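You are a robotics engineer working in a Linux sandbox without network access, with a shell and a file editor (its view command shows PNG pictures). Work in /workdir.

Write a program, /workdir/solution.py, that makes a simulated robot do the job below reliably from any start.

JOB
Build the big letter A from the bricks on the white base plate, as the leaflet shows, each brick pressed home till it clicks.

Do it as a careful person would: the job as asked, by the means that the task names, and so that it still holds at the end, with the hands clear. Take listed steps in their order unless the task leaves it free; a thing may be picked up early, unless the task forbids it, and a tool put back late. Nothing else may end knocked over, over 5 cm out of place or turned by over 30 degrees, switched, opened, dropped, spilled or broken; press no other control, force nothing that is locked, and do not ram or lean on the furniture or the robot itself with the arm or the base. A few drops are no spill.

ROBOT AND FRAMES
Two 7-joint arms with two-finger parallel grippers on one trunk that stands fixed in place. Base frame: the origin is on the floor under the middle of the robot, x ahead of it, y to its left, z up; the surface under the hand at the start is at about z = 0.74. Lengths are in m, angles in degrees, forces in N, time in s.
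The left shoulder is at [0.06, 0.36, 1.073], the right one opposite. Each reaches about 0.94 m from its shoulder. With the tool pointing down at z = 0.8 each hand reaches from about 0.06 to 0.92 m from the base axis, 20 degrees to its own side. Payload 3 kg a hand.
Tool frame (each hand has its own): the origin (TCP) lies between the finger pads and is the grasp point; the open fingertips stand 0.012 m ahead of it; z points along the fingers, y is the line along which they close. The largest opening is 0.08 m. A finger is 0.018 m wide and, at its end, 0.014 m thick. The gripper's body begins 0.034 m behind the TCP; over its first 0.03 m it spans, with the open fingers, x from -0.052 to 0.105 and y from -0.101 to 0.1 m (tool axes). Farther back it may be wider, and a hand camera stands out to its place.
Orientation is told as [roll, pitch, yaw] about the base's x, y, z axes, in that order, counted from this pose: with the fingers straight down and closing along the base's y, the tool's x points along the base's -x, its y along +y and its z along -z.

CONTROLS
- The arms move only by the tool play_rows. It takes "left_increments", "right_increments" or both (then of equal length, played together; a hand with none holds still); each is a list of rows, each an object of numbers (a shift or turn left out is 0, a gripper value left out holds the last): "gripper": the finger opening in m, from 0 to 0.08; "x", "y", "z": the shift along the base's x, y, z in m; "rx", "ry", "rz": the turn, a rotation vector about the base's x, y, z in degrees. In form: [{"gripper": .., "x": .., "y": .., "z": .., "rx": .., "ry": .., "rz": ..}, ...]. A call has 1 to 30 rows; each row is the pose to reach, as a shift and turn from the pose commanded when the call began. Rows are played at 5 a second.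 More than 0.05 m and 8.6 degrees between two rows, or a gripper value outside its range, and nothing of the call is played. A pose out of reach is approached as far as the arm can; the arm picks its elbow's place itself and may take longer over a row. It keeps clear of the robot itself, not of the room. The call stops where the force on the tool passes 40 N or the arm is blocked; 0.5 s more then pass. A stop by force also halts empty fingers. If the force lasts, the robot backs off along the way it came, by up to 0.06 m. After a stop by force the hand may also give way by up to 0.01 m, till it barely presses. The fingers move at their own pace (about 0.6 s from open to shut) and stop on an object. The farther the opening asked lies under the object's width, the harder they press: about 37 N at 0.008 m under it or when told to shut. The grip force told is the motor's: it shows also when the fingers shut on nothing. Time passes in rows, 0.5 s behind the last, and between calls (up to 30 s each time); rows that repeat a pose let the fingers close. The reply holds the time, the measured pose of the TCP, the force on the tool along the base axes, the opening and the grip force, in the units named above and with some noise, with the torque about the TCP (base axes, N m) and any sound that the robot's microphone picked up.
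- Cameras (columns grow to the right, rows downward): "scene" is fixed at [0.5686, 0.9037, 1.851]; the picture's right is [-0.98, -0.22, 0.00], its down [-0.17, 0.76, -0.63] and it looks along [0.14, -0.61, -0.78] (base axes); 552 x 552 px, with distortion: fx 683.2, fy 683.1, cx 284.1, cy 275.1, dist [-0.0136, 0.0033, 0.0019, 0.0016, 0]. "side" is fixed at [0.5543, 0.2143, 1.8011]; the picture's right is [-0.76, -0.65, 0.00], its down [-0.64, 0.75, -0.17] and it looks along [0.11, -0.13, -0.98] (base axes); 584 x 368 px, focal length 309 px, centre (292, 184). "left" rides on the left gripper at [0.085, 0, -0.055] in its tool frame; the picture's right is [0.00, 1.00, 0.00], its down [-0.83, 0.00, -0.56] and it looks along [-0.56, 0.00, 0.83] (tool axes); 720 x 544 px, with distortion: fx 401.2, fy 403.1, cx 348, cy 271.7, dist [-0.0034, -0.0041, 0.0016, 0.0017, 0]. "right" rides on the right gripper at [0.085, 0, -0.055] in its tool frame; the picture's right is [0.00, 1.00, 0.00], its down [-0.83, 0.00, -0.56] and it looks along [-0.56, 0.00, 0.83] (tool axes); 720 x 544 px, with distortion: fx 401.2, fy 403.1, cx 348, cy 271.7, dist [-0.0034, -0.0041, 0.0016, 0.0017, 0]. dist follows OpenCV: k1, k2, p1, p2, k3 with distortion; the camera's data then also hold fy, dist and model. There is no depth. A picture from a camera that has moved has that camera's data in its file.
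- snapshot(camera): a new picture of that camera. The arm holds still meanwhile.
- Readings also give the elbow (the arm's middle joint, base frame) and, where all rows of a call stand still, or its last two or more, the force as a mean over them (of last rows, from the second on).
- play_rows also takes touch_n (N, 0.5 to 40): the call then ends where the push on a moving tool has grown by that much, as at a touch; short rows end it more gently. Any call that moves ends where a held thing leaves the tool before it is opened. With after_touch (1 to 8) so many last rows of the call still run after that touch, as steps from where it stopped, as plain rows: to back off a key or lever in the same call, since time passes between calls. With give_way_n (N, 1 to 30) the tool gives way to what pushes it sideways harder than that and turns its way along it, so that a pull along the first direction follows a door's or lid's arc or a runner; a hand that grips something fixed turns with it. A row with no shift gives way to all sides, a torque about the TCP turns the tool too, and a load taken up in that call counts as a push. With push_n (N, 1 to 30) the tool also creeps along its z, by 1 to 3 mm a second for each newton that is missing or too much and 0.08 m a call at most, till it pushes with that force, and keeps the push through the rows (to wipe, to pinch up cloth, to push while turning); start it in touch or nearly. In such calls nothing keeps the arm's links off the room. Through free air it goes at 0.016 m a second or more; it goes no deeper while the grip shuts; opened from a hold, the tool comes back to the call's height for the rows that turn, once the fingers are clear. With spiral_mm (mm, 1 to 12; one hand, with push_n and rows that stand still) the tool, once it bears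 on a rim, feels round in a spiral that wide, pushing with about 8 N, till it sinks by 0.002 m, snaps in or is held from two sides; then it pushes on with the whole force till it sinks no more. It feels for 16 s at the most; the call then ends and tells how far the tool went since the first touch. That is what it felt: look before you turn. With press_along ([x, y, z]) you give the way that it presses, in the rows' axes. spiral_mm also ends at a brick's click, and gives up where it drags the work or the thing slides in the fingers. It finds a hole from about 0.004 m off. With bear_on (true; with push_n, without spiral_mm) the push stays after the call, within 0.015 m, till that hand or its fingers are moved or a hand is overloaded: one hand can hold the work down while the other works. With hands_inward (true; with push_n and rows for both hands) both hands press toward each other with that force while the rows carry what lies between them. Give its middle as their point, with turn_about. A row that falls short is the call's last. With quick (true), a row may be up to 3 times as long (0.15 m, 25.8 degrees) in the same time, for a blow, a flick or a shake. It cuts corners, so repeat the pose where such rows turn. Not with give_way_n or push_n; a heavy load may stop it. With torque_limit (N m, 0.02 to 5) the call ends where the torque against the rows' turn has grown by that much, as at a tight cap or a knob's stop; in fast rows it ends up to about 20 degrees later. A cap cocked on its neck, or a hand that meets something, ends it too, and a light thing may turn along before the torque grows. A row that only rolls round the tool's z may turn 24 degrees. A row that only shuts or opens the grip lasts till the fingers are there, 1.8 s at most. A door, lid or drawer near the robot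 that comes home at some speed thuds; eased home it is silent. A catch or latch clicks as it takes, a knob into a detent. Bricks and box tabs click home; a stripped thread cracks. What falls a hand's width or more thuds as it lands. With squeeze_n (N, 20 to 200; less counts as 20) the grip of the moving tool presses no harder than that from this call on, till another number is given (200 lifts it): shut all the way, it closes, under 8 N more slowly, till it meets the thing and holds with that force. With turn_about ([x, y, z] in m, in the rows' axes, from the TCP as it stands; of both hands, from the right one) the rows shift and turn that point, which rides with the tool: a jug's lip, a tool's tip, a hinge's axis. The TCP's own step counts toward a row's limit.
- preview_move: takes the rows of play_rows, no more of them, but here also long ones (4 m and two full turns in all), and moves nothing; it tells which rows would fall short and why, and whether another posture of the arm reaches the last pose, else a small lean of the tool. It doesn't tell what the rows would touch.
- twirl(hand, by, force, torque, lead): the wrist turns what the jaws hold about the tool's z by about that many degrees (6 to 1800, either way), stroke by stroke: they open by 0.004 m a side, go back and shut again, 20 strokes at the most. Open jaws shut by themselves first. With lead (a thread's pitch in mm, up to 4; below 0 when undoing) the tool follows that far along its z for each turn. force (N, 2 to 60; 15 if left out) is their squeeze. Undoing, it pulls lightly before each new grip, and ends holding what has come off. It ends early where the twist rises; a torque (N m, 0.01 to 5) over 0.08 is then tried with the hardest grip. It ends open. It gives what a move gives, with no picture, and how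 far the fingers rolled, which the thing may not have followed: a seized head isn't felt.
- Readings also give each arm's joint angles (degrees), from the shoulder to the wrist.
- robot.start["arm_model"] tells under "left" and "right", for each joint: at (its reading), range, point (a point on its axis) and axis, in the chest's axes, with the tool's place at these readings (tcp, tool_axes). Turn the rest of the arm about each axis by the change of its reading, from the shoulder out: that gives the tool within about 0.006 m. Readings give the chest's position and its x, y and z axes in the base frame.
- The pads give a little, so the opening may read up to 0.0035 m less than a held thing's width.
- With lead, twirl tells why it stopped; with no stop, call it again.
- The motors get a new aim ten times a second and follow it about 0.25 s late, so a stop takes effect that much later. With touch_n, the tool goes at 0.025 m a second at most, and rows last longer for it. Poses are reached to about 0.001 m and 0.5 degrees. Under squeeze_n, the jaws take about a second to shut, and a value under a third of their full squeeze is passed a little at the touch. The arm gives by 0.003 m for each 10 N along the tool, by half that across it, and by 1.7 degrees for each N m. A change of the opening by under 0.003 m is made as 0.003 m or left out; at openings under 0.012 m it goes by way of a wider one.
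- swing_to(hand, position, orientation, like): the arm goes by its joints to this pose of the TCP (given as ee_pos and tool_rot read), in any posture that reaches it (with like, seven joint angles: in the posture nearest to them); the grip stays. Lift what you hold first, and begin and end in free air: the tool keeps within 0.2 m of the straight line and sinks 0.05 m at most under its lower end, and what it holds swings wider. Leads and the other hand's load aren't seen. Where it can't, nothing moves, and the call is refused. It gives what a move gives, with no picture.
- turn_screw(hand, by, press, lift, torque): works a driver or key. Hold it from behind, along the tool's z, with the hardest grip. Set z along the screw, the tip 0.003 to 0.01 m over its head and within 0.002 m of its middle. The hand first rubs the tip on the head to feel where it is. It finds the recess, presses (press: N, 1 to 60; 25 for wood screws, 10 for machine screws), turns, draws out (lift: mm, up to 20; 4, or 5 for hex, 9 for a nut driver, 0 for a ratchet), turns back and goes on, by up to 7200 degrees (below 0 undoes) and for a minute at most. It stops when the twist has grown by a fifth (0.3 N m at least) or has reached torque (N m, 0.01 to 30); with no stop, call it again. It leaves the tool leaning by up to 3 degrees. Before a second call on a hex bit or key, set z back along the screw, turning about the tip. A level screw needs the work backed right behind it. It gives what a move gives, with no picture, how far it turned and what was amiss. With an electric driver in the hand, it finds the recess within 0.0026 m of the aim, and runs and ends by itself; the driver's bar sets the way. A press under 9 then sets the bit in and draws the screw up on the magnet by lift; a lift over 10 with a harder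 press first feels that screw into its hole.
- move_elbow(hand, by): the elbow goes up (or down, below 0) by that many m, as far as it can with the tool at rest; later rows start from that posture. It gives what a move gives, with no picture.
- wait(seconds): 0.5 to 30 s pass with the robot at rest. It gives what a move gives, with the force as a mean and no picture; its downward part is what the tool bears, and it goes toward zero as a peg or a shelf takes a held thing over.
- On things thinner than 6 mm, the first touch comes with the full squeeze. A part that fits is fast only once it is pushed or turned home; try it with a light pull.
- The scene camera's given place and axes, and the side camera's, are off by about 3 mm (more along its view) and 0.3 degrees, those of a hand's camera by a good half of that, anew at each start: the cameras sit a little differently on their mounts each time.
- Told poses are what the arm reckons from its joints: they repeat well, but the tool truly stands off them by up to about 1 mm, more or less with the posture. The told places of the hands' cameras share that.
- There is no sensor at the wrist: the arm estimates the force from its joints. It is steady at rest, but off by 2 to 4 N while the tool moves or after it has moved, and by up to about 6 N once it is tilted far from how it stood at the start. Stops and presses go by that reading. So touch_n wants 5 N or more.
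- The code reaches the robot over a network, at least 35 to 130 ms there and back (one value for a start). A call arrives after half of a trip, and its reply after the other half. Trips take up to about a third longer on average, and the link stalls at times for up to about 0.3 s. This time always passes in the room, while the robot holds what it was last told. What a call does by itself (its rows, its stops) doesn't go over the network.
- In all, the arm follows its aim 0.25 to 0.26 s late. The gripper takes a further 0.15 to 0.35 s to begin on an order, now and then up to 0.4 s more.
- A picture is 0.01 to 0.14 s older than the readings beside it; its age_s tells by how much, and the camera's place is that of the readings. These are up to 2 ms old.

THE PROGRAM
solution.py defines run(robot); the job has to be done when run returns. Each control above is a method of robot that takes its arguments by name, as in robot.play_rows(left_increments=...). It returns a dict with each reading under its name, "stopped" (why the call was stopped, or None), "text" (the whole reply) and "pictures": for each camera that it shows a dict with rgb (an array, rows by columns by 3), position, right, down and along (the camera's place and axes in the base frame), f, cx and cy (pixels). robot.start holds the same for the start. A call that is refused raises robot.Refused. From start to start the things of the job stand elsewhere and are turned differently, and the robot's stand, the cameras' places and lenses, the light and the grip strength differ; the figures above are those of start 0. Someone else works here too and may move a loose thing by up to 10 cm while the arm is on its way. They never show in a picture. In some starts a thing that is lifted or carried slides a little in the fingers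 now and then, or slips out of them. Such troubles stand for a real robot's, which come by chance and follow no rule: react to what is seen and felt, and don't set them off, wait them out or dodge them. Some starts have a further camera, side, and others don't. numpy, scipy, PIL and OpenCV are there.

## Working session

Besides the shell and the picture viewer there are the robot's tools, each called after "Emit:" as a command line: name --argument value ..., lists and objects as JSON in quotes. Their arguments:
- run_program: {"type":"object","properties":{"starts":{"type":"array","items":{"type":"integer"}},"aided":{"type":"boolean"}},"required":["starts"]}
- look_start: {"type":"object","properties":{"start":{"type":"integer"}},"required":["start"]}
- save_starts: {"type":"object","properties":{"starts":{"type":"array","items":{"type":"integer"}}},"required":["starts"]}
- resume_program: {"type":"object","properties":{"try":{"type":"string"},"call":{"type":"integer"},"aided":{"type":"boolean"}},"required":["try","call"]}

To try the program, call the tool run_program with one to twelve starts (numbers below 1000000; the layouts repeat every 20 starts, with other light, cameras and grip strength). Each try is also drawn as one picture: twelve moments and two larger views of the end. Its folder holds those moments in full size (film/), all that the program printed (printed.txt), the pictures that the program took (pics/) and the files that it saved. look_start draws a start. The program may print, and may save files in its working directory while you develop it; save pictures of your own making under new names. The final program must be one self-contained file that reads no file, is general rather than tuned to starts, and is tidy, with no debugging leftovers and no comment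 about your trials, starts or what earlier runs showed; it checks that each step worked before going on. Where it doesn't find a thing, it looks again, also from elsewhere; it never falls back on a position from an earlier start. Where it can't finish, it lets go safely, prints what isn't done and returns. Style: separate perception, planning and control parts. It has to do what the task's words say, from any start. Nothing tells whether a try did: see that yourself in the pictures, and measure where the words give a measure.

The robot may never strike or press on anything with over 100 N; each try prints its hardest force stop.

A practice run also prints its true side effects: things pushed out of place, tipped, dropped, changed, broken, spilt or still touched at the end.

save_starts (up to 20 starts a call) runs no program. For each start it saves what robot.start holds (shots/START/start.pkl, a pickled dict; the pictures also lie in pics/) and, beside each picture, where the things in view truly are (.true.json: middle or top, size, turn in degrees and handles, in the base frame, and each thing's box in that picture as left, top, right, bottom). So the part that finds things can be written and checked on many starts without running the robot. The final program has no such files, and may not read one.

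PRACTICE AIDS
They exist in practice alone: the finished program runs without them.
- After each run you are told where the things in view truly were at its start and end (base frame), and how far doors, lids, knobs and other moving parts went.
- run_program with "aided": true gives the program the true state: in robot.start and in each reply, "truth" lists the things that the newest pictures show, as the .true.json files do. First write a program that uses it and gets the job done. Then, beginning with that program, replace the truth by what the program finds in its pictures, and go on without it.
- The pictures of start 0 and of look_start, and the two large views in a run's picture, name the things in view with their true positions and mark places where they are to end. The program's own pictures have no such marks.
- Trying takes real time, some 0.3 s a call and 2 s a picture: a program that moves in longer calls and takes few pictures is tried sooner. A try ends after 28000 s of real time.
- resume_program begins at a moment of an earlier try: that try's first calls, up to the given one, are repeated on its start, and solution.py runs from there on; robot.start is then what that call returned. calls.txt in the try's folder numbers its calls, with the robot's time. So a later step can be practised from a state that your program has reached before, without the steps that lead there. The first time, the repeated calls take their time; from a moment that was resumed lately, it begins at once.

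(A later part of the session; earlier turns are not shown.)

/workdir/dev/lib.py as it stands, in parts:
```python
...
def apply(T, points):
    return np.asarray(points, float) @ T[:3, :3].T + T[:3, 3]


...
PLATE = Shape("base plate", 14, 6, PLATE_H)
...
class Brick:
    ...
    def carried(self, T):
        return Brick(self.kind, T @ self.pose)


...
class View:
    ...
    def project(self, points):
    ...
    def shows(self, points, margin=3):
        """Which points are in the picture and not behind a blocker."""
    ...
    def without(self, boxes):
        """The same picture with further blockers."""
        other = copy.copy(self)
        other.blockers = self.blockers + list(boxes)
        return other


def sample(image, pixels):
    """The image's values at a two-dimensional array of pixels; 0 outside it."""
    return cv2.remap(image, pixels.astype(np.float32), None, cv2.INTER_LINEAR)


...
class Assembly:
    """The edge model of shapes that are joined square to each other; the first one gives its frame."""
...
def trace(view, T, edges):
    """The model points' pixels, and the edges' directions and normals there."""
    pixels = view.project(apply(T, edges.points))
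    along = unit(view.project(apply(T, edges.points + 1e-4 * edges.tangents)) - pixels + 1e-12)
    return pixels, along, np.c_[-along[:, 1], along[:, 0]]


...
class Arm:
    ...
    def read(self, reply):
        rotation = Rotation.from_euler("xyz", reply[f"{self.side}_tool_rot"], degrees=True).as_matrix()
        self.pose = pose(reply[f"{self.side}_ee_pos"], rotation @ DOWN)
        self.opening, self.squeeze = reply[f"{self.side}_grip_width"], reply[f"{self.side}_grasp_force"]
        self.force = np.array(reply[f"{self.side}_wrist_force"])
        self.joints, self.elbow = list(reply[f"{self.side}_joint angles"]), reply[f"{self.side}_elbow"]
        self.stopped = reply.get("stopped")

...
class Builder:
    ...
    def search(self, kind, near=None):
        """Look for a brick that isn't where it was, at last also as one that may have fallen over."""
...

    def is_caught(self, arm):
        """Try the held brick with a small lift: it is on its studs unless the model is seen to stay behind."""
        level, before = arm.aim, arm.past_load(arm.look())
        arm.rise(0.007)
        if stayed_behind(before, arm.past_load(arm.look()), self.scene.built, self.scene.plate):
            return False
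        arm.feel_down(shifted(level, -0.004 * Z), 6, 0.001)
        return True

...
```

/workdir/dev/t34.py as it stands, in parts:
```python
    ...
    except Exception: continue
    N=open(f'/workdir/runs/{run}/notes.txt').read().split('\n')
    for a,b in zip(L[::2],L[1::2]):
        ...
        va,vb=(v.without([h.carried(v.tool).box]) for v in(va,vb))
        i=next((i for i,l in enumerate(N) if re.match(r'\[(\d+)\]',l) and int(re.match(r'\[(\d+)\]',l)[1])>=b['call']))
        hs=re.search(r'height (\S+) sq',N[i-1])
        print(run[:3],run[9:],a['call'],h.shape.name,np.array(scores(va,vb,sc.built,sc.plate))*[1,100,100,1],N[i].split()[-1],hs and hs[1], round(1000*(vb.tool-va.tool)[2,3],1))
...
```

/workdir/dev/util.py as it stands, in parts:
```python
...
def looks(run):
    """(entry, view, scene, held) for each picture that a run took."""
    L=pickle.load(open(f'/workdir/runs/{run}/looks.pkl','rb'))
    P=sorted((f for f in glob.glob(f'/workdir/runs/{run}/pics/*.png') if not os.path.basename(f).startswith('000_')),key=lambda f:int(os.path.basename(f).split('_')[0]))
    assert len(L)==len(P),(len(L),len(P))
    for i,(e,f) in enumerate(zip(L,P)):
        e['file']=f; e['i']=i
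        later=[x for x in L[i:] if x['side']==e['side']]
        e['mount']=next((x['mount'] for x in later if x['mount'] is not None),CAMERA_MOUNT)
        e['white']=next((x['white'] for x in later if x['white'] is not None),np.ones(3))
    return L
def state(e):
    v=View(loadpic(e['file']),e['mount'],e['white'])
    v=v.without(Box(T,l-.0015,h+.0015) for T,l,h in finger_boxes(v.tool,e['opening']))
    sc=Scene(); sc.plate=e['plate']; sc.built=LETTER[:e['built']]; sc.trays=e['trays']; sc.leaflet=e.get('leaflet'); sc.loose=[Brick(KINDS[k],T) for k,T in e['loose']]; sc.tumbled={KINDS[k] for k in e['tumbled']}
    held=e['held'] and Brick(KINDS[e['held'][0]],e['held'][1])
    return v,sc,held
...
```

View /workdir/dev/a.png

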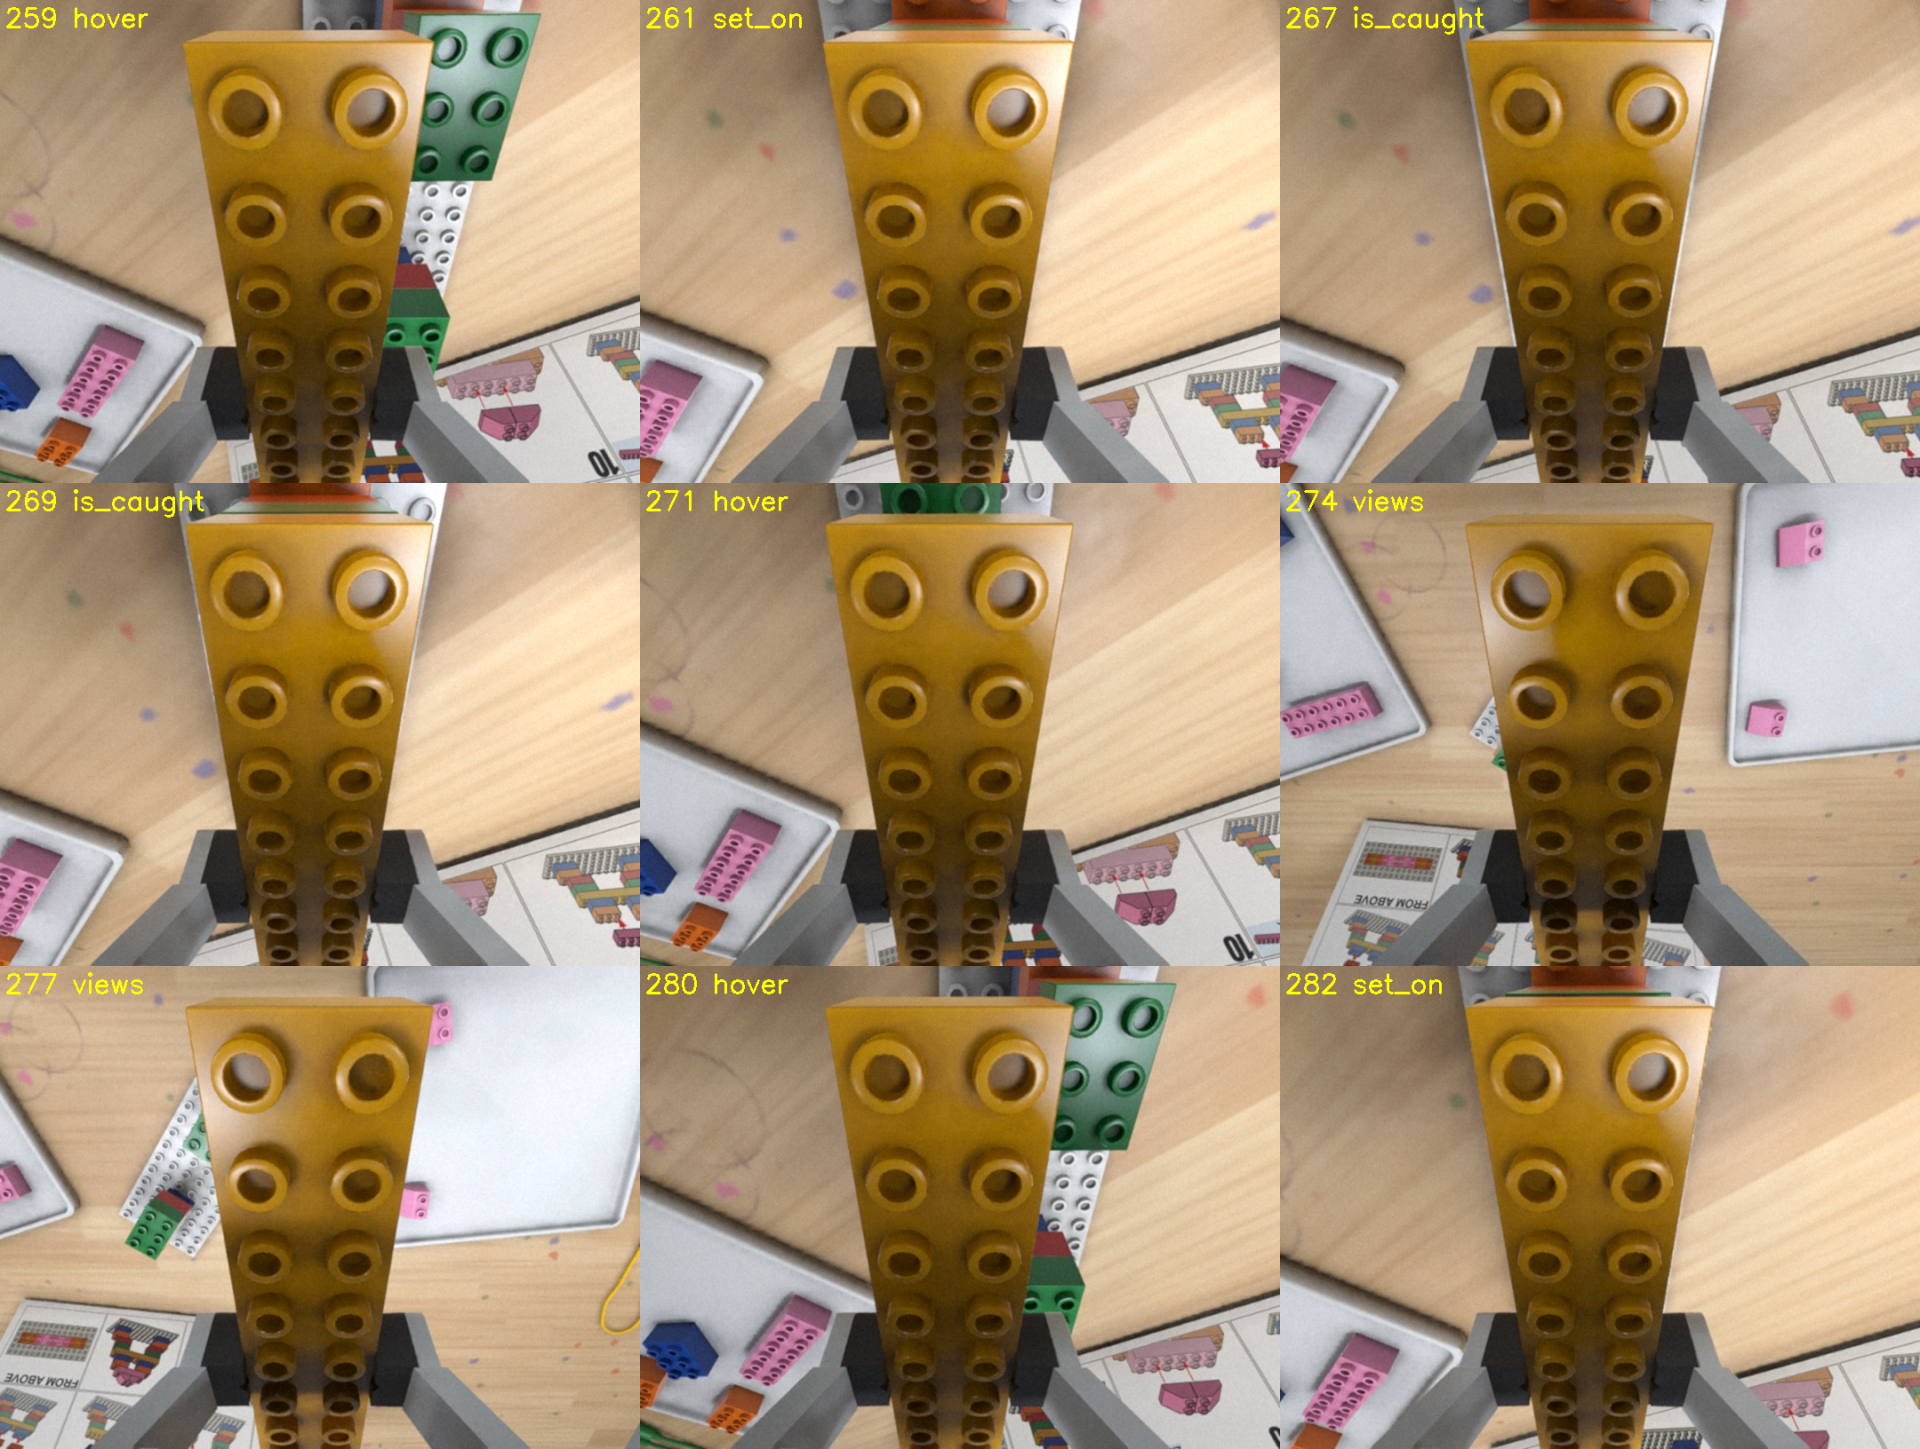

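```bash
cd /workdir/dev && export OMP_NUM_THREADS=1 OPENBLAS_NUM_THREADS=1 && cat > t35.py <<'EOF'
from util import *
import re
def lag(before,after,built,T):
    edges = Assembly(PLATE, built).edges(before, T)
    pixels, _, normals = trace(before, T, edges)
    points = apply(T, edges.points)
    seen=after.shows(points)
    steps = np.arange(-4, 4.1)[:, None] * normals[seen, None]
    pixels,drift=pixels[seen],after.project(points[seen])-pixels[seen]
    if seen.sum()<1: return 0,0,0,0
    def across(view, at):
        profiles = sample(np.log(view.rgb + 15), at[:, None] + steps)
        return profiles - profiles.mean(1, keepdims=True)
    S=np.arange(-0.2,1.41,0.05); ref=across(before,pixels)
    m=np.array([np.abs(ref-across(after,pixels+s*drift)).mean() for s in S])
    return S[m.argmin()],m.min()*100,m[4]*100,m[24]*100
R=[]
for run in sorted(os.path.basename(r) for p in sys.argv[1:] for r in glob.glob('/workdir/runs/'+p)):
    try: L=[e for e in looks(run) if e['by']=='is_caught']
    except Exception: continue
    N=open(f'/workdir/runs/{run}/notes.txt').read().split('\n')
    for a,b in zip(L[::2],L[1::2]):
        (va,sc,h),(vb,_,_)=state(a),state(b)
        va,vb=(v.without([h.carried(v.tool).box]) for v in(va,vb))
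        i=next((i for i,l in enumerate(N) if re.match(r'\[(\d+)\]',l) and int(re.match(r'\[(\d+)\]',l)[1])>=b['call']))
        hs=re.search(r'height (\S+) sq',N[i-1])
        R.append((np.array(lag(va,vb,sc.built,sc.plate)),run[:3],run[9:],a['call'],h.shape.name,N[i].split()[-1],hs and hs[1]))
R.sort(key=lambda r:r[0][0])
import collections
print(collections.Counter(round(float(r[0][0]),2) for r in R))
for r in R:
    if 0.06<abs(r[0][0])<0.92 or r[0][0]>1.12: print(*r)
EOF
python t35.py '02[5-8]*' '03[023]*'
```

```text
Counter({-0.0: 49, 1.0: 21, 0.95: 12, 1.05: 10, 0.9: 7, 1.1: 4, -0.05: 3, 0.1: 2, 0.8: 2, 1.4: 2, 0.2: 1, 0.3: 1, 1.3: 1})
[ 0.1   7.5   8.43 16.5 ] 026 41 135 2x3 0.165 None
[ 0.1  13.31 14.83 24.77] 026 45 198 2x3 0.248 None
[ 0.2   6.03  7.17 13.61] 032 90 221 2x10 CAUGHT 5.1
[ 0.3   7.6  11.58 19.3 ] 027 65 59 2x3 0.193 None
[ 0.8   6.28 11.82  7.2 ] 028 64 297 2x10 MISSED/FREE 4.4
[0.8  6.75 9.96 8.51] 033 92 228 2x10 MISSED/FREE 4.6
[0.9  3.96 8.61 4.07] 025 53 238 2x10 0.041 None
[ 0.9   4.33 18.56  5.74] 025 76 217 2x3 0.057 None
[ 0.9   6.54 18.76  8.09] 026 41 225 2x3 0.081 None
[ 0.9   4.17 11.91  4.97] 027 65 474 2x6 0.050 None
[ 0.9   5.1  13.26  9.43] 028 66 127 2x3 MISSED/FREE None
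[ 0.9   4.73 11.96  5.42] 033 92 218 2x10 MISSED/FREE 4.1
[ 0.9   6.45 23.29  9.08] 033 97 231 2x3 MISSED/FREE 3.8
[ 1.3  11.33 15.88 13.77] 027 65 152 2x3 0.138 None
[ 1.4  11.41 22.36 14.42] 026 45 379 2x10 0.144 None
[ 1.4  10.41 11.24 10.76] 033 94 267 2x10 MISSED/FREE 3.2
```

```bash
cd /workdir; ls dev dev/src; wc -l dev/src/*; grep -n "stayed_behind" -r dev/src; cat dev/t35.py
```

```text
dev:
a.png
aided1.py
al1.pkl
al2.pkl
b.png
build.sh
cam.py
data.py
debug.py
debug_old.py
drops.py
e1.py
e2.py
e3.py
e4.py
e5.py
e6.py
e7.py
e8.py
ed.py
explib.py
final.py
l11.png
l13.png
l16.png
l18.png
l2.png
l21.png
l23.png
l25.png
l4.png
l7.png
l9.png
lib.py
mc1.txt
mc2.txt
mkdrop.sh
mkresume.py
res.pkl
s1.py
s_short.py
scenes.png
solution_018.py
src
src_021
src_026
src_027
src_old
summ.py
t1.py
t10.py
t11.py
t12.py
t13.py
t14.py
t15.py
t16.py
t17.py
t18.py
t19.py
t2.py
t20.py
t21.py
t22.py
t23.py
t24.py
t25.py
t26.py
t27.py
t28.py
t29.py
t3.py
t30.py
t31.py
t32.py
t33.py
t34.py
t35.py
t4.py
t5.py
t6.py
t7.py
t8.py
t9.py
util.py
x1.py

dev/src:
00_head.py
10_geo.py
20_view.py
30_find.py
40_plan.py
50_arm.py
60_job.py
   18 dev/src/00_head.py
  227 dev/src/10_geo.py
  244 dev/src/20_view.py
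  395 dev/src/30_find.py
  307 dev/src/40_plan.py
  159 dev/src/50_arm.py
  409 dev/src/60_job.py
 1759 total
dev/src/30_find.py:188:def stayed_behind(before, after, built, T):
dev/src/60_job.py:264:        if stayed_behind(before, arm.past_load(arm.look()), self.scene.built, self.scene.plate):
from util import *
import re
def lag(before,after,built,T):
    edges = Assembly(PLATE, built).edges(before, T)
    pixels, _, normals = trace(before, T, edges)
    points = apply(T, edges.points)
    seen=after.shows(points)
    steps = np.arange(-4, 4.1)[:, None] * normals[seen, None]
    pixels,drift=pixels[seen],after.project(points[seen])-pixels[seen]
    if seen.sum()<1: return 0,0,0,0
    def across(view, at):
        profiles = sample(np.log(view.rgb + 15), at[:, None] + steps)
        return profiles - profiles.mean(1, keepdims=True)
    S=np.arange(-0.2,1.41,0.05); ref=across(before,pixels)
    m=np.array([np.abs(ref-across(after,pixels+s*drift)).mean() for s in S])
    return S[m.argmin()],m.min()*100,m[4]*100,m[24]*100
R=[]
for run in sorted(os.path.basename(r) for p in sys.argv[1:] for r in glob.glob('/workdir/runs/'+p)):
    try: L=[e for e in looks(run) if e['by']=='is_caught']
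    except Exception: continue
    N=open(f'/workdir/runs/{run}/notes.txt').read().split('\n')
    for a,b in zip(L[::2],L[1::2]):
        (va,sc,h),(vb,_,_)=state(a),state(b)
        va,vb=(v.without([h.carried(v.tool).box]) for v in(va,vb))
        i=next((i for i,l in enumerate(N) if re.match(r'\[(\d+)\]',l) and int(re.match(r'\[(\d+)\]',l)[1])>=b['call']))
        hs=re.search(r'height (\S+) sq',N[i-1])
        R.append((np.array(lag(va,vb,sc.built,sc.plate)),run[:3],run[9:],a['call'],h.shape.name,N[i].split()[-1],hs and hs[1]))
R.sort(key=lambda r:r[0][0])
import collections
print(collections.Counter(round(float(r[0][0]),2) for r in R))
for r in R:
    if 0.06<abs(r[0][0])<0.92 or r[0][0]>1.12: print(*r)
```

```bash
cd /workdir; cat dev/src/60_job*
```

```text
# ============================================================ the job

LOOKOUTS = [(0.50, 0.27), (0.62, 0.20), (0.44, 0.40), (0.50, 0.0), (0.66, 0.38), (0.38, 0.14), (0.70, 0.04)]
HOVER_HEIGHT = 0.04
ATTEMPTS = 14           # tries at one place in the letter
PROBES = [(0, 0), (0, 0), (-0.4, 0), (0.4, 0), (0, -0.4), (0, 0.4), (-0.8, 0)]    # mm off the aim, try by try
SIGHT_BIAS = 0.0002     # by which a seat looks nearer to the camera than the held brick does
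HOME = 0.002            # a brick that is higher than this over its seat hasn't gone down its studs
STUD_FORCE = 3.3        # about what it takes to press one stud home
MOST_HOLD_UPS = 5


class Impasse(Exception):
    """The job can't be finished."""


class Builder:
    def __init__(self, robot):
        self.arms = [Arm(robot, "left"), Arm(robot, "right")]
        self.scene = Scene()
        self.hold_ups = 0
        self.side_step = 0.04 * X
        self.failed = []        # the plans that came to nothing since a brick was last taken
        self.silent = []        # the bricks that went down without a click

    # ---- getting about

    def park(self, arm):
        """Take a hand out to its side, and undo there what the arm's joints have wandered."""
        way = self.way_to(arm, parking(arm))
        by_rows = not arm.is_wound() or arm.can_move(*way)
        if by_rows:
            arm.move(*way)
        else:
            arm.rise(max(way[-1][2, 3] - arm.pose[2, 3], 0))
        if arm.is_wound() or not by_rows:
            arm.swing_to(parking(arm), PARKED_POSTURE)

    def unwind(self):
        for arm in self.arms:
            if arm.is_wound() and not arm.held:
                with contextlib.suppress(Setback):
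                    self.park(arm)

    def make_room(self, arm, *goals):
        """Park the other hand unless it is up in the air and far enough from where this one goes."""
        other = self.arms[arm is self.arms[0]]
        clear = min(0.6, 0.42 + max(other.outward * T[1, 3] for T in goals))
        if other.outward * other.pose[1, 3] < clear or other.pose[2, 3] < 0.95:
            self.park(other)

    def way_to(self, arm, goal):
        return route(arm, arm.aim, goal, self.scene.obstacles(), arm.held)

    def travel(self, arm, goal, opening=WIDE_OPEN):
        """Bring a hand somewhere over the table, with the other one out of the way."""
        self.make_room(arm, goal)
        arm.move(*self.way_to(arm, goal), opening=None if arm.held else opening)

    def views(self, near=None):
        """Pictures from one place after another: first about a point, then all over the table."""
        places = [(arm, viewpoint(x, arm.outward * y)) for x, y in LOOKOUTS for arm in self.arms]
        if near is not None:
            arm = self.arms[int(near[1] < 0)]
            places = [(arm, viewpoint(np.clip(near[0] + dx, 0.35, 0.7), near[1] + dy, 1.04, 10))
                      for dx, dy in ((-0.06, 0), (0.02, 0.08), (0.02, -0.08))] + places
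        for arm, place in places:
            self.unwind()
            self.make_room(arm, place)
            if arm.can_move(*self.way_to(arm, place)):
                self.travel(arm, place)
                yield arm.past_load(arm.look())

    def survey(self, enough, near=None, most=None):
        """Look at the table till enough is known, in so many pictures at most; says whether it is."""
        views = itertools.islice(self.views(near), most)
        while not enough() and (view := next(views, None)):
            self.scene.see_trays(view)
            self.scene.find_build(view)
            self.scene.see_leaflet(view)
            self.scene.see_bricks(view)
        return enough()

    def search(self, kind, near=None):
        """Look for a brick that isn't where it was, at last also as one that may have fallen over."""
        scene, looks = self.scene, itertools.count()

        def found():
            if next(looks) == 2:
                scene.tumbled.add(kind)
            return scene.surplus(kind) == 0

        self.survey(found, near)

    def search_anew(self, kind):
        """Forget how the loose bricks of a kind lie, and look for them again, each time from another side."""
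        scene, self.side_step = self.scene, turn(Z, 100) @ self.side_step
        near = next((brick.middle + self.side_step for brick in scene.loose[::-1] if brick.kind == kind), None)
        scene.loose = [brick for brick in scene.loose if brick.kind != kind]
        self.failed, scene.felt = [], []
        self.search(kind, near)

    # ---- taking a brick

    def choose(self, slot):
        """The best plan for a place in the letter that hasn't failed and that the arm can truly follow, or None."""
        plans = Planner(self.arms, self.scene, slot).plans()
        untried = (plan for plan in plans if not any(plan.resembles(other, 0.006, 12) for other in self.failed))
        for plan in itertools.islice(untried, 30):
            arm, hold, obstacles = plan.arm, plan.grasp.hold, self.scene.obstacles(plan.brick)
            onward = route(arm, plan.pick, plan.goal @ hold, obstacles, Brick(plan.brick.kind, inverse(hold)))
            self.make_room(arm, plan.pick, onward[-1])
            if arm.can_move(*route(arm, arm.aim, plan.pick, obstacles), *onward):
                return plan
        return None

    def close_in(self, plan, first):
        """Go for a plan's brick, first part of the way, then to just over it, and look; says whether it is there."""
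        arm, brick, scene = plan.arm, plan.brick, self.scene
        obstacles = Solids(scene.obstacles())
        place = sighting(arm, plan.pick, obstacles) if first else shifted(plan.pick, 0.032 * Z)
        if first and not arm.can_move(*self.way_to(arm, place)):
            return False
        if opening_for(place, WIDE_OPEN, obstacles, [0]):
            self.travel(arm, place, WIDE_OPEN if first else max(plan.opening, 0.06))
        else:
            arm.grip(plan.opening)
            self.travel(arm, place, plan.opening)
        known = scene.surplus(brick.kind)
        scene.see_bricks(arm.look())
        if first and brick in scene.loose and len(self.failed) < 3:     # its edges weren't made out
            scene.loose.remove(brick)
        if scene.surplus(brick.kind) >= known:
            return True
        self.search(brick.kind, brick.middle)
        return False

    def approach(self, slot):
        """Bring the open hand just over a brick, and return a plan for it that has stood through two looks."""
        looks, last = 0, None
        self.unwind()
        for _ in range(8):
            plan = self.choose(slot)
            if plan is None:
                self.search_anew(slot.kind)
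                raise Setback(f"no way was found to take a {slot.name}")
            if looks and not plan.resembles(last, 0.03, 30):
                looks, self.failed = 0, self.failed + [last]
            self.failed.append(plan)    # unless it goes well
            if looks == 2:
                return plan
            if self.close_in(plan, first=not looks):
                looks, last = looks + 1, self.failed.pop()
            else:
                looks = 0
        raise Setback(f"no {slot.name} could be seen well enough")

    def pick(self, plan):
        arm, brick, tool = plan.arm, plan.brick, plan.pick
        arm.move(shifted(tool, 0.028 * Z), opening=plan.opening)
        if abs(arm.opening - plan.opening) > 0.002:
            arm.grip(plan.opening)
        arm.feel_down(tool, 8, 0.005)
        if arm.pose[2, 3] - tool[2, 3] > 0.003:
            self.scene.felt += under_fingertips(arm.pose, arm.opening)
            raise Setback(f"the fingers met something over the {brick.name}")
        arm.grip(0.0)
        if abs(arm.opening + 0.001 - plan.grasp.width) > 0.003 or arm.squeeze < 8:
            arm.release(plan.opening)
            arm.rise(0.04)
            raise Setback(f"the fingers didn't close on the {brick.name} as planned")
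        self.scene.loose.remove(brick)
        self.failed, self.scene.felt = [], []
        held = brick.carried(inverse(arm.pose))
        arm.held = held.carried(pose(-(held.pose @ plan.grasp.hold)[1, 3] * Y))    # the fingers centre it

    def measure_held(self, arm, view):
        """Update the held brick's pose from a picture."""
        held = fit_held(view.without(brick.box for brick in self.scene.structure()), arm.held)
        if held is None:
            raise Setback(f"the {arm.held.name} can't be made out in the fingers")
        arm.held = held

    # ---- leaving a brick

    def lay_down(self, arm, goal):
        """Set the held brick down at a pose and let it go."""
        self.travel(arm, shifted(goal @ inverse(arm.held.pose), 0.03 * Z))
        arm.held = fit_held(arm.look(), arm.held) or arm.held
        tool = goal @ inverse(arm.held.pose)
        arm.move(shifted(tool, 0.01 * Z))
        arm.feel_down(shifted(tool, -0.004 * Z), 5, 0.002)
        self.let_go(arm)

    def let_go(self, arm):
        laid = arm.held.carried(arm.pose)
        self.scene.loose.append(laid)
        if tilt_of(laid.pose) > 10:
            self.scene.tumbled.add(laid.kind)
        arm.release(arm.opening + 0.013)
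        arm.rise(0.05)
        return laid

    def put_down(self, arm):
        """Free a hand of its brick."""
        for goal in ways_to_put_down(arm, self.scene):
            self.make_room(arm, goal)
            if arm.can_move(*self.way_to(arm, goal @ inverse(arm.held.pose))):
                return self.lay_down(arm, goal)
        raise Setback(f"no place was found to leave the {arm.held.name}")

    # ---- building a brick in

    def seat_pose(self, arm, slot):
        """The tool's pose at which the held brick sits in its place."""
        goals = [slot.carried(self.scene.plate).pose @ half for half in slot.shape.turns]
        for goal in leavings(arm, goals, Solids(self.scene.obstacles())):
            seat = goal @ inverse(arm.held.pose)
            self.make_room(arm, seat)
            if angle_between(seat, arm.pose) < 5 or arm.can_move(*self.way_to(arm, seat)):
                return seat
        raise Setback(f"the {slot.name} can't be built in as it is held")

    def find_plate(self):
        scene, before = self.scene, self.scene.plate
        if not self.survey(lambda: scene.plate is not before, before[:3, 3]):
            raise Setback("the plate can't be found")

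    def hover(self, arm, slot):
        """Hold the brick over its place, a long one to the side of it, and measure both in one picture."""
        for _ in range(3):
            seat = self.seat_pose(arm, slot)
            aside = seat[:3, 1] * np.sign(seat[:3, 1] @ (arm.shoulder - seat[:3, 3]))
            self.travel(arm, shifted(seat, HOVER_HEIGHT * Z + 0.045 * aside * (slot.shape in (MIDDLE, LONG))))
            view = arm.look()
            if self.scene.follow_build(arm.past_load(view)):
                return self.measure_held(arm, view)
            self.find_plate()
        raise Setback("the plate doesn't look right from near by")

    def set_on(self, arm, slot, probe):
        """Lower the held brick onto its studs, with a last look just over them, and press as hard as
        the grip allows. Returns how high over its seat it then is."""
        seat = self.seat_pose(arm, slot)
        spare = 0.0015 * slot.carried(self.scene.plate).pose[:3, 0] * slot.shape.sloped
        arm.move(shifted(seat, 0.028 * Z + spare), shifted(seat, 0.008 * Z + spare))
        view = arm.look()
        self.measure_held(arm, view)
        fit = fit_build(arm.past_load(view), self.scene.built, self.scene.plate, 0.002)
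        if fit and fit.hit.sum() > 220:     # a long brick hides too much of the model from here
            self.scene.plate = blend(self.scene.plate, fit.pose, 0.7)
        seat = self.seat_pose(arm, slot) @ pose((probe[0] / 1000 - SIGHT_BIAS, probe[1] / 1000, 0))
        arm.move(shifted(seat, 0.006 * Z))
        force = STUD_FORCE * len(np.vstack(supports(slot)))
        arm.press(shifted(seat, 0.0033 * Z), force, min(0.85 * arm.squeeze, force + 12))
        return arm.pose[2, 3] - seat[2, 3]

    def is_caught(self, arm):
        """Try the held brick with a small lift: it is on its studs unless the model is seen to stay behind."""
        level, before = arm.aim, arm.past_load(arm.look())
        arm.rise(0.007)
        if stayed_behind(before, arm.past_load(arm.look()), self.scene.built, self.scene.plate):
            return False
        arm.feel_down(shifted(level, -0.004 * Z), 6, 0.001)
        return True

    def press_on_top(self, arm, point, clicked):
        """Press on a point with the shut fingertips, less hard if the brick has clicked and is down.
        Returns how high over the point they stayed."""
        tool = poking(arm, point)
        if arm.opening > 0.005:
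            arm.grip(0.0)
        arm.move(shifted(tool, 0.02 * Z), shifted(tool, 0.007 * Z))
        arm.feel_down(shifted(tool, -0.008 * Z), 6, 0.001)
        arm.press(arm.aim, 24, 18 if clicked and arm.pose[2, 3] - tool[2, 3] < HOME else HARDEST_PRESS)
        height = arm.pose[2, 3] - tool[2, 3]
        arm.rise(0.02)
        return height

    def press_home(self, arm, slot, clicks, height=np.inf):
        """Let go of a brick that is on its studs, and press on it, over each support in turn,
        till it is down and a click was heard since `clicks` were counted."""
        scene, laid = self.scene, self.let_go(arm)
        along = [studs[:, 0].mean() - 0.005 * slot.shape.sloped for studs in supports(slot)]
        points = apply(slot.carried(scene.plate).pose, grid(along, [0], [BRICK_H + STUD_H]))
        heights = [height if len(points) == 1 else np.inf] * len(points)
        for i in list(range(len(points))) * 3:
            if arm.clicks > clicks and max(heights) < HOME:
                break
            heights[i] = self.press_on_top(arm, points[i], arm.clicks > clicks)
        if max(heights) > HOME:
            raise Setback(f"the {slot.name} didn't go down its studs")
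        scene.loose.remove(laid)
        scene.built.append(slot)
        if arm.clicks == clicks:
            self.silent.append(slot)

    def build_in(self, arm, slot):
        """Get the held brick onto its studs, with a slightly different aim each time that it misses them."""
        for probe in PROBES:
            self.hover(arm, slot)
            clicks = arm.clicks
            height = self.set_on(arm, slot, probe)
            if (height < HOME and arm.clicks > clicks) or self.is_caught(arm):
                return self.press_home(arm, slot, clicks, height)
        raise Setback(f"the {slot.name} doesn't find its studs")

    def confirm(self, arm, slot):
        """See the new brick in its place, from elsewhere if need be; else find where it has got to."""
        scene, view = self.scene, arm.look()
        if scene.shows_newest(view, scene.follow_build(view)):
            return
        for view in itertools.islice(self.views(scene.plate[:3, 3]), 5):
            if scene.shows_newest(view, scene.find_build(view)):
                return
        scene.built.remove(slot)
        self.search(slot.kind, scene.plate[:3, 3])
        if scene.surplus(slot.kind) < 0:
            raise Impasse(f"a {slot.name} was pressed home, but isn't seen in its place")
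        raise Setback(f"the {slot.name} came off again")

    # ---- the whole

    def recover(self):
        """Get both hands empty, and find a brick that has fallen."""
        for arm in self.arms:
            if arm.held and arm.opening < 0.012:
                kind, arm.held = arm.held.kind, None
                self.scene.tumbled.add(kind)
                self.search(kind, arm.pose[:3, 3])
            elif arm.held:
                self.put_down(arm)

    def back_off(self):
        """After a hold-up: both hands up and aside, and a new look at the table."""
        self.withdraw()
        self.survey(lambda: False, most=2)
        self.hold_ups += 1
        if self.hold_ups > MOST_HOLD_UPS:
            raise Impasse("the arms keep being held up")

    def withdraw(self):
        for arm in sorted(self.arms, key=lambda arm: -arm.pose[2, 3]):
            with contextlib.suppress(Setback):
                arm.rise(np.clip(1.0 - arm.pose[2, 3], 0.01, 0.1))
                self.park(arm)

    def persist(self, step):
        """Repeat a step till it says that it is done, putting things in order after each setback."""
        trouble = None
        for _ in range(ATTEMPTS):
            try:
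                if isinstance(trouble, HeldUp):
                    self.back_off()
                trouble = None
                self.recover()
                if step():
                    return
            except Setback as setback:
                print(f"Setback: {setback}.")
                trouble = setback
        raise Impasse(trouble or "no way was found to go on")

    def take_stock(self):
        scene = self.scene
        self.survey(lambda: scene.plate is not None and len(scene.trays) > 1 and not scene.missing())
        if scene.plate is None:
            raise Setback("the plate can't be found")
        self.survey(lambda: scene.leaflet is not None, scene.plate[:3, 3], most=3)
        return True

    def work_on(self, slot):
        """Build a brick into a place of the letter, or else move one as a step towards that; says which."""
        if slot in self.scene.built:
            self.confirm(min(self.arms, key=lambda arm: distance(arm.pose, self.scene.plate)), slot)
            return True
        plan = self.approach(slot)
        self.pick(plan)
        if plan.brick.foot > TABLE_Z + PLATE_H and self.scene.on_model(plan.brick) and self.is_caught(plan.arm):
            if np.linalg.norm(plan.brick.middle - slot.carried(self.scene.plate).middle) > 0.007:
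                self.let_go(plan.arm)
                raise Impasse(f"a {plan.brick.name} is stuck at a wrong place")
            self.press_home(plan.arm, slot, plan.arm.clicks)
        elif plan.final:
            self.build_in(plan.arm, slot)
        else:
            self.lay_down(plan.arm, plan.goal)
        return False

    def build(self):
        try:
            self.persist(self.take_stock)
            for slot in LETTER:
                self.persist(functools.partial(self.work_on, slot))
        except Impasse as impasse:
            print(f"Giving up: {impasse}.")
            with contextlib.suppress(Impasse):
                self.persist(lambda: True)
        self.withdraw()
        left = [slot.name for slot in LETTER if slot not in self.scene.built]
        print(f"Not built in: {', '.join(left)}." if left else "The letter A is built.")
        if self.silent:
            print(f"Pressed down, but not heard to click: {', '.join(slot.name for slot in self.silent)}.")


def run(robot):
    Builder(robot).build()
```

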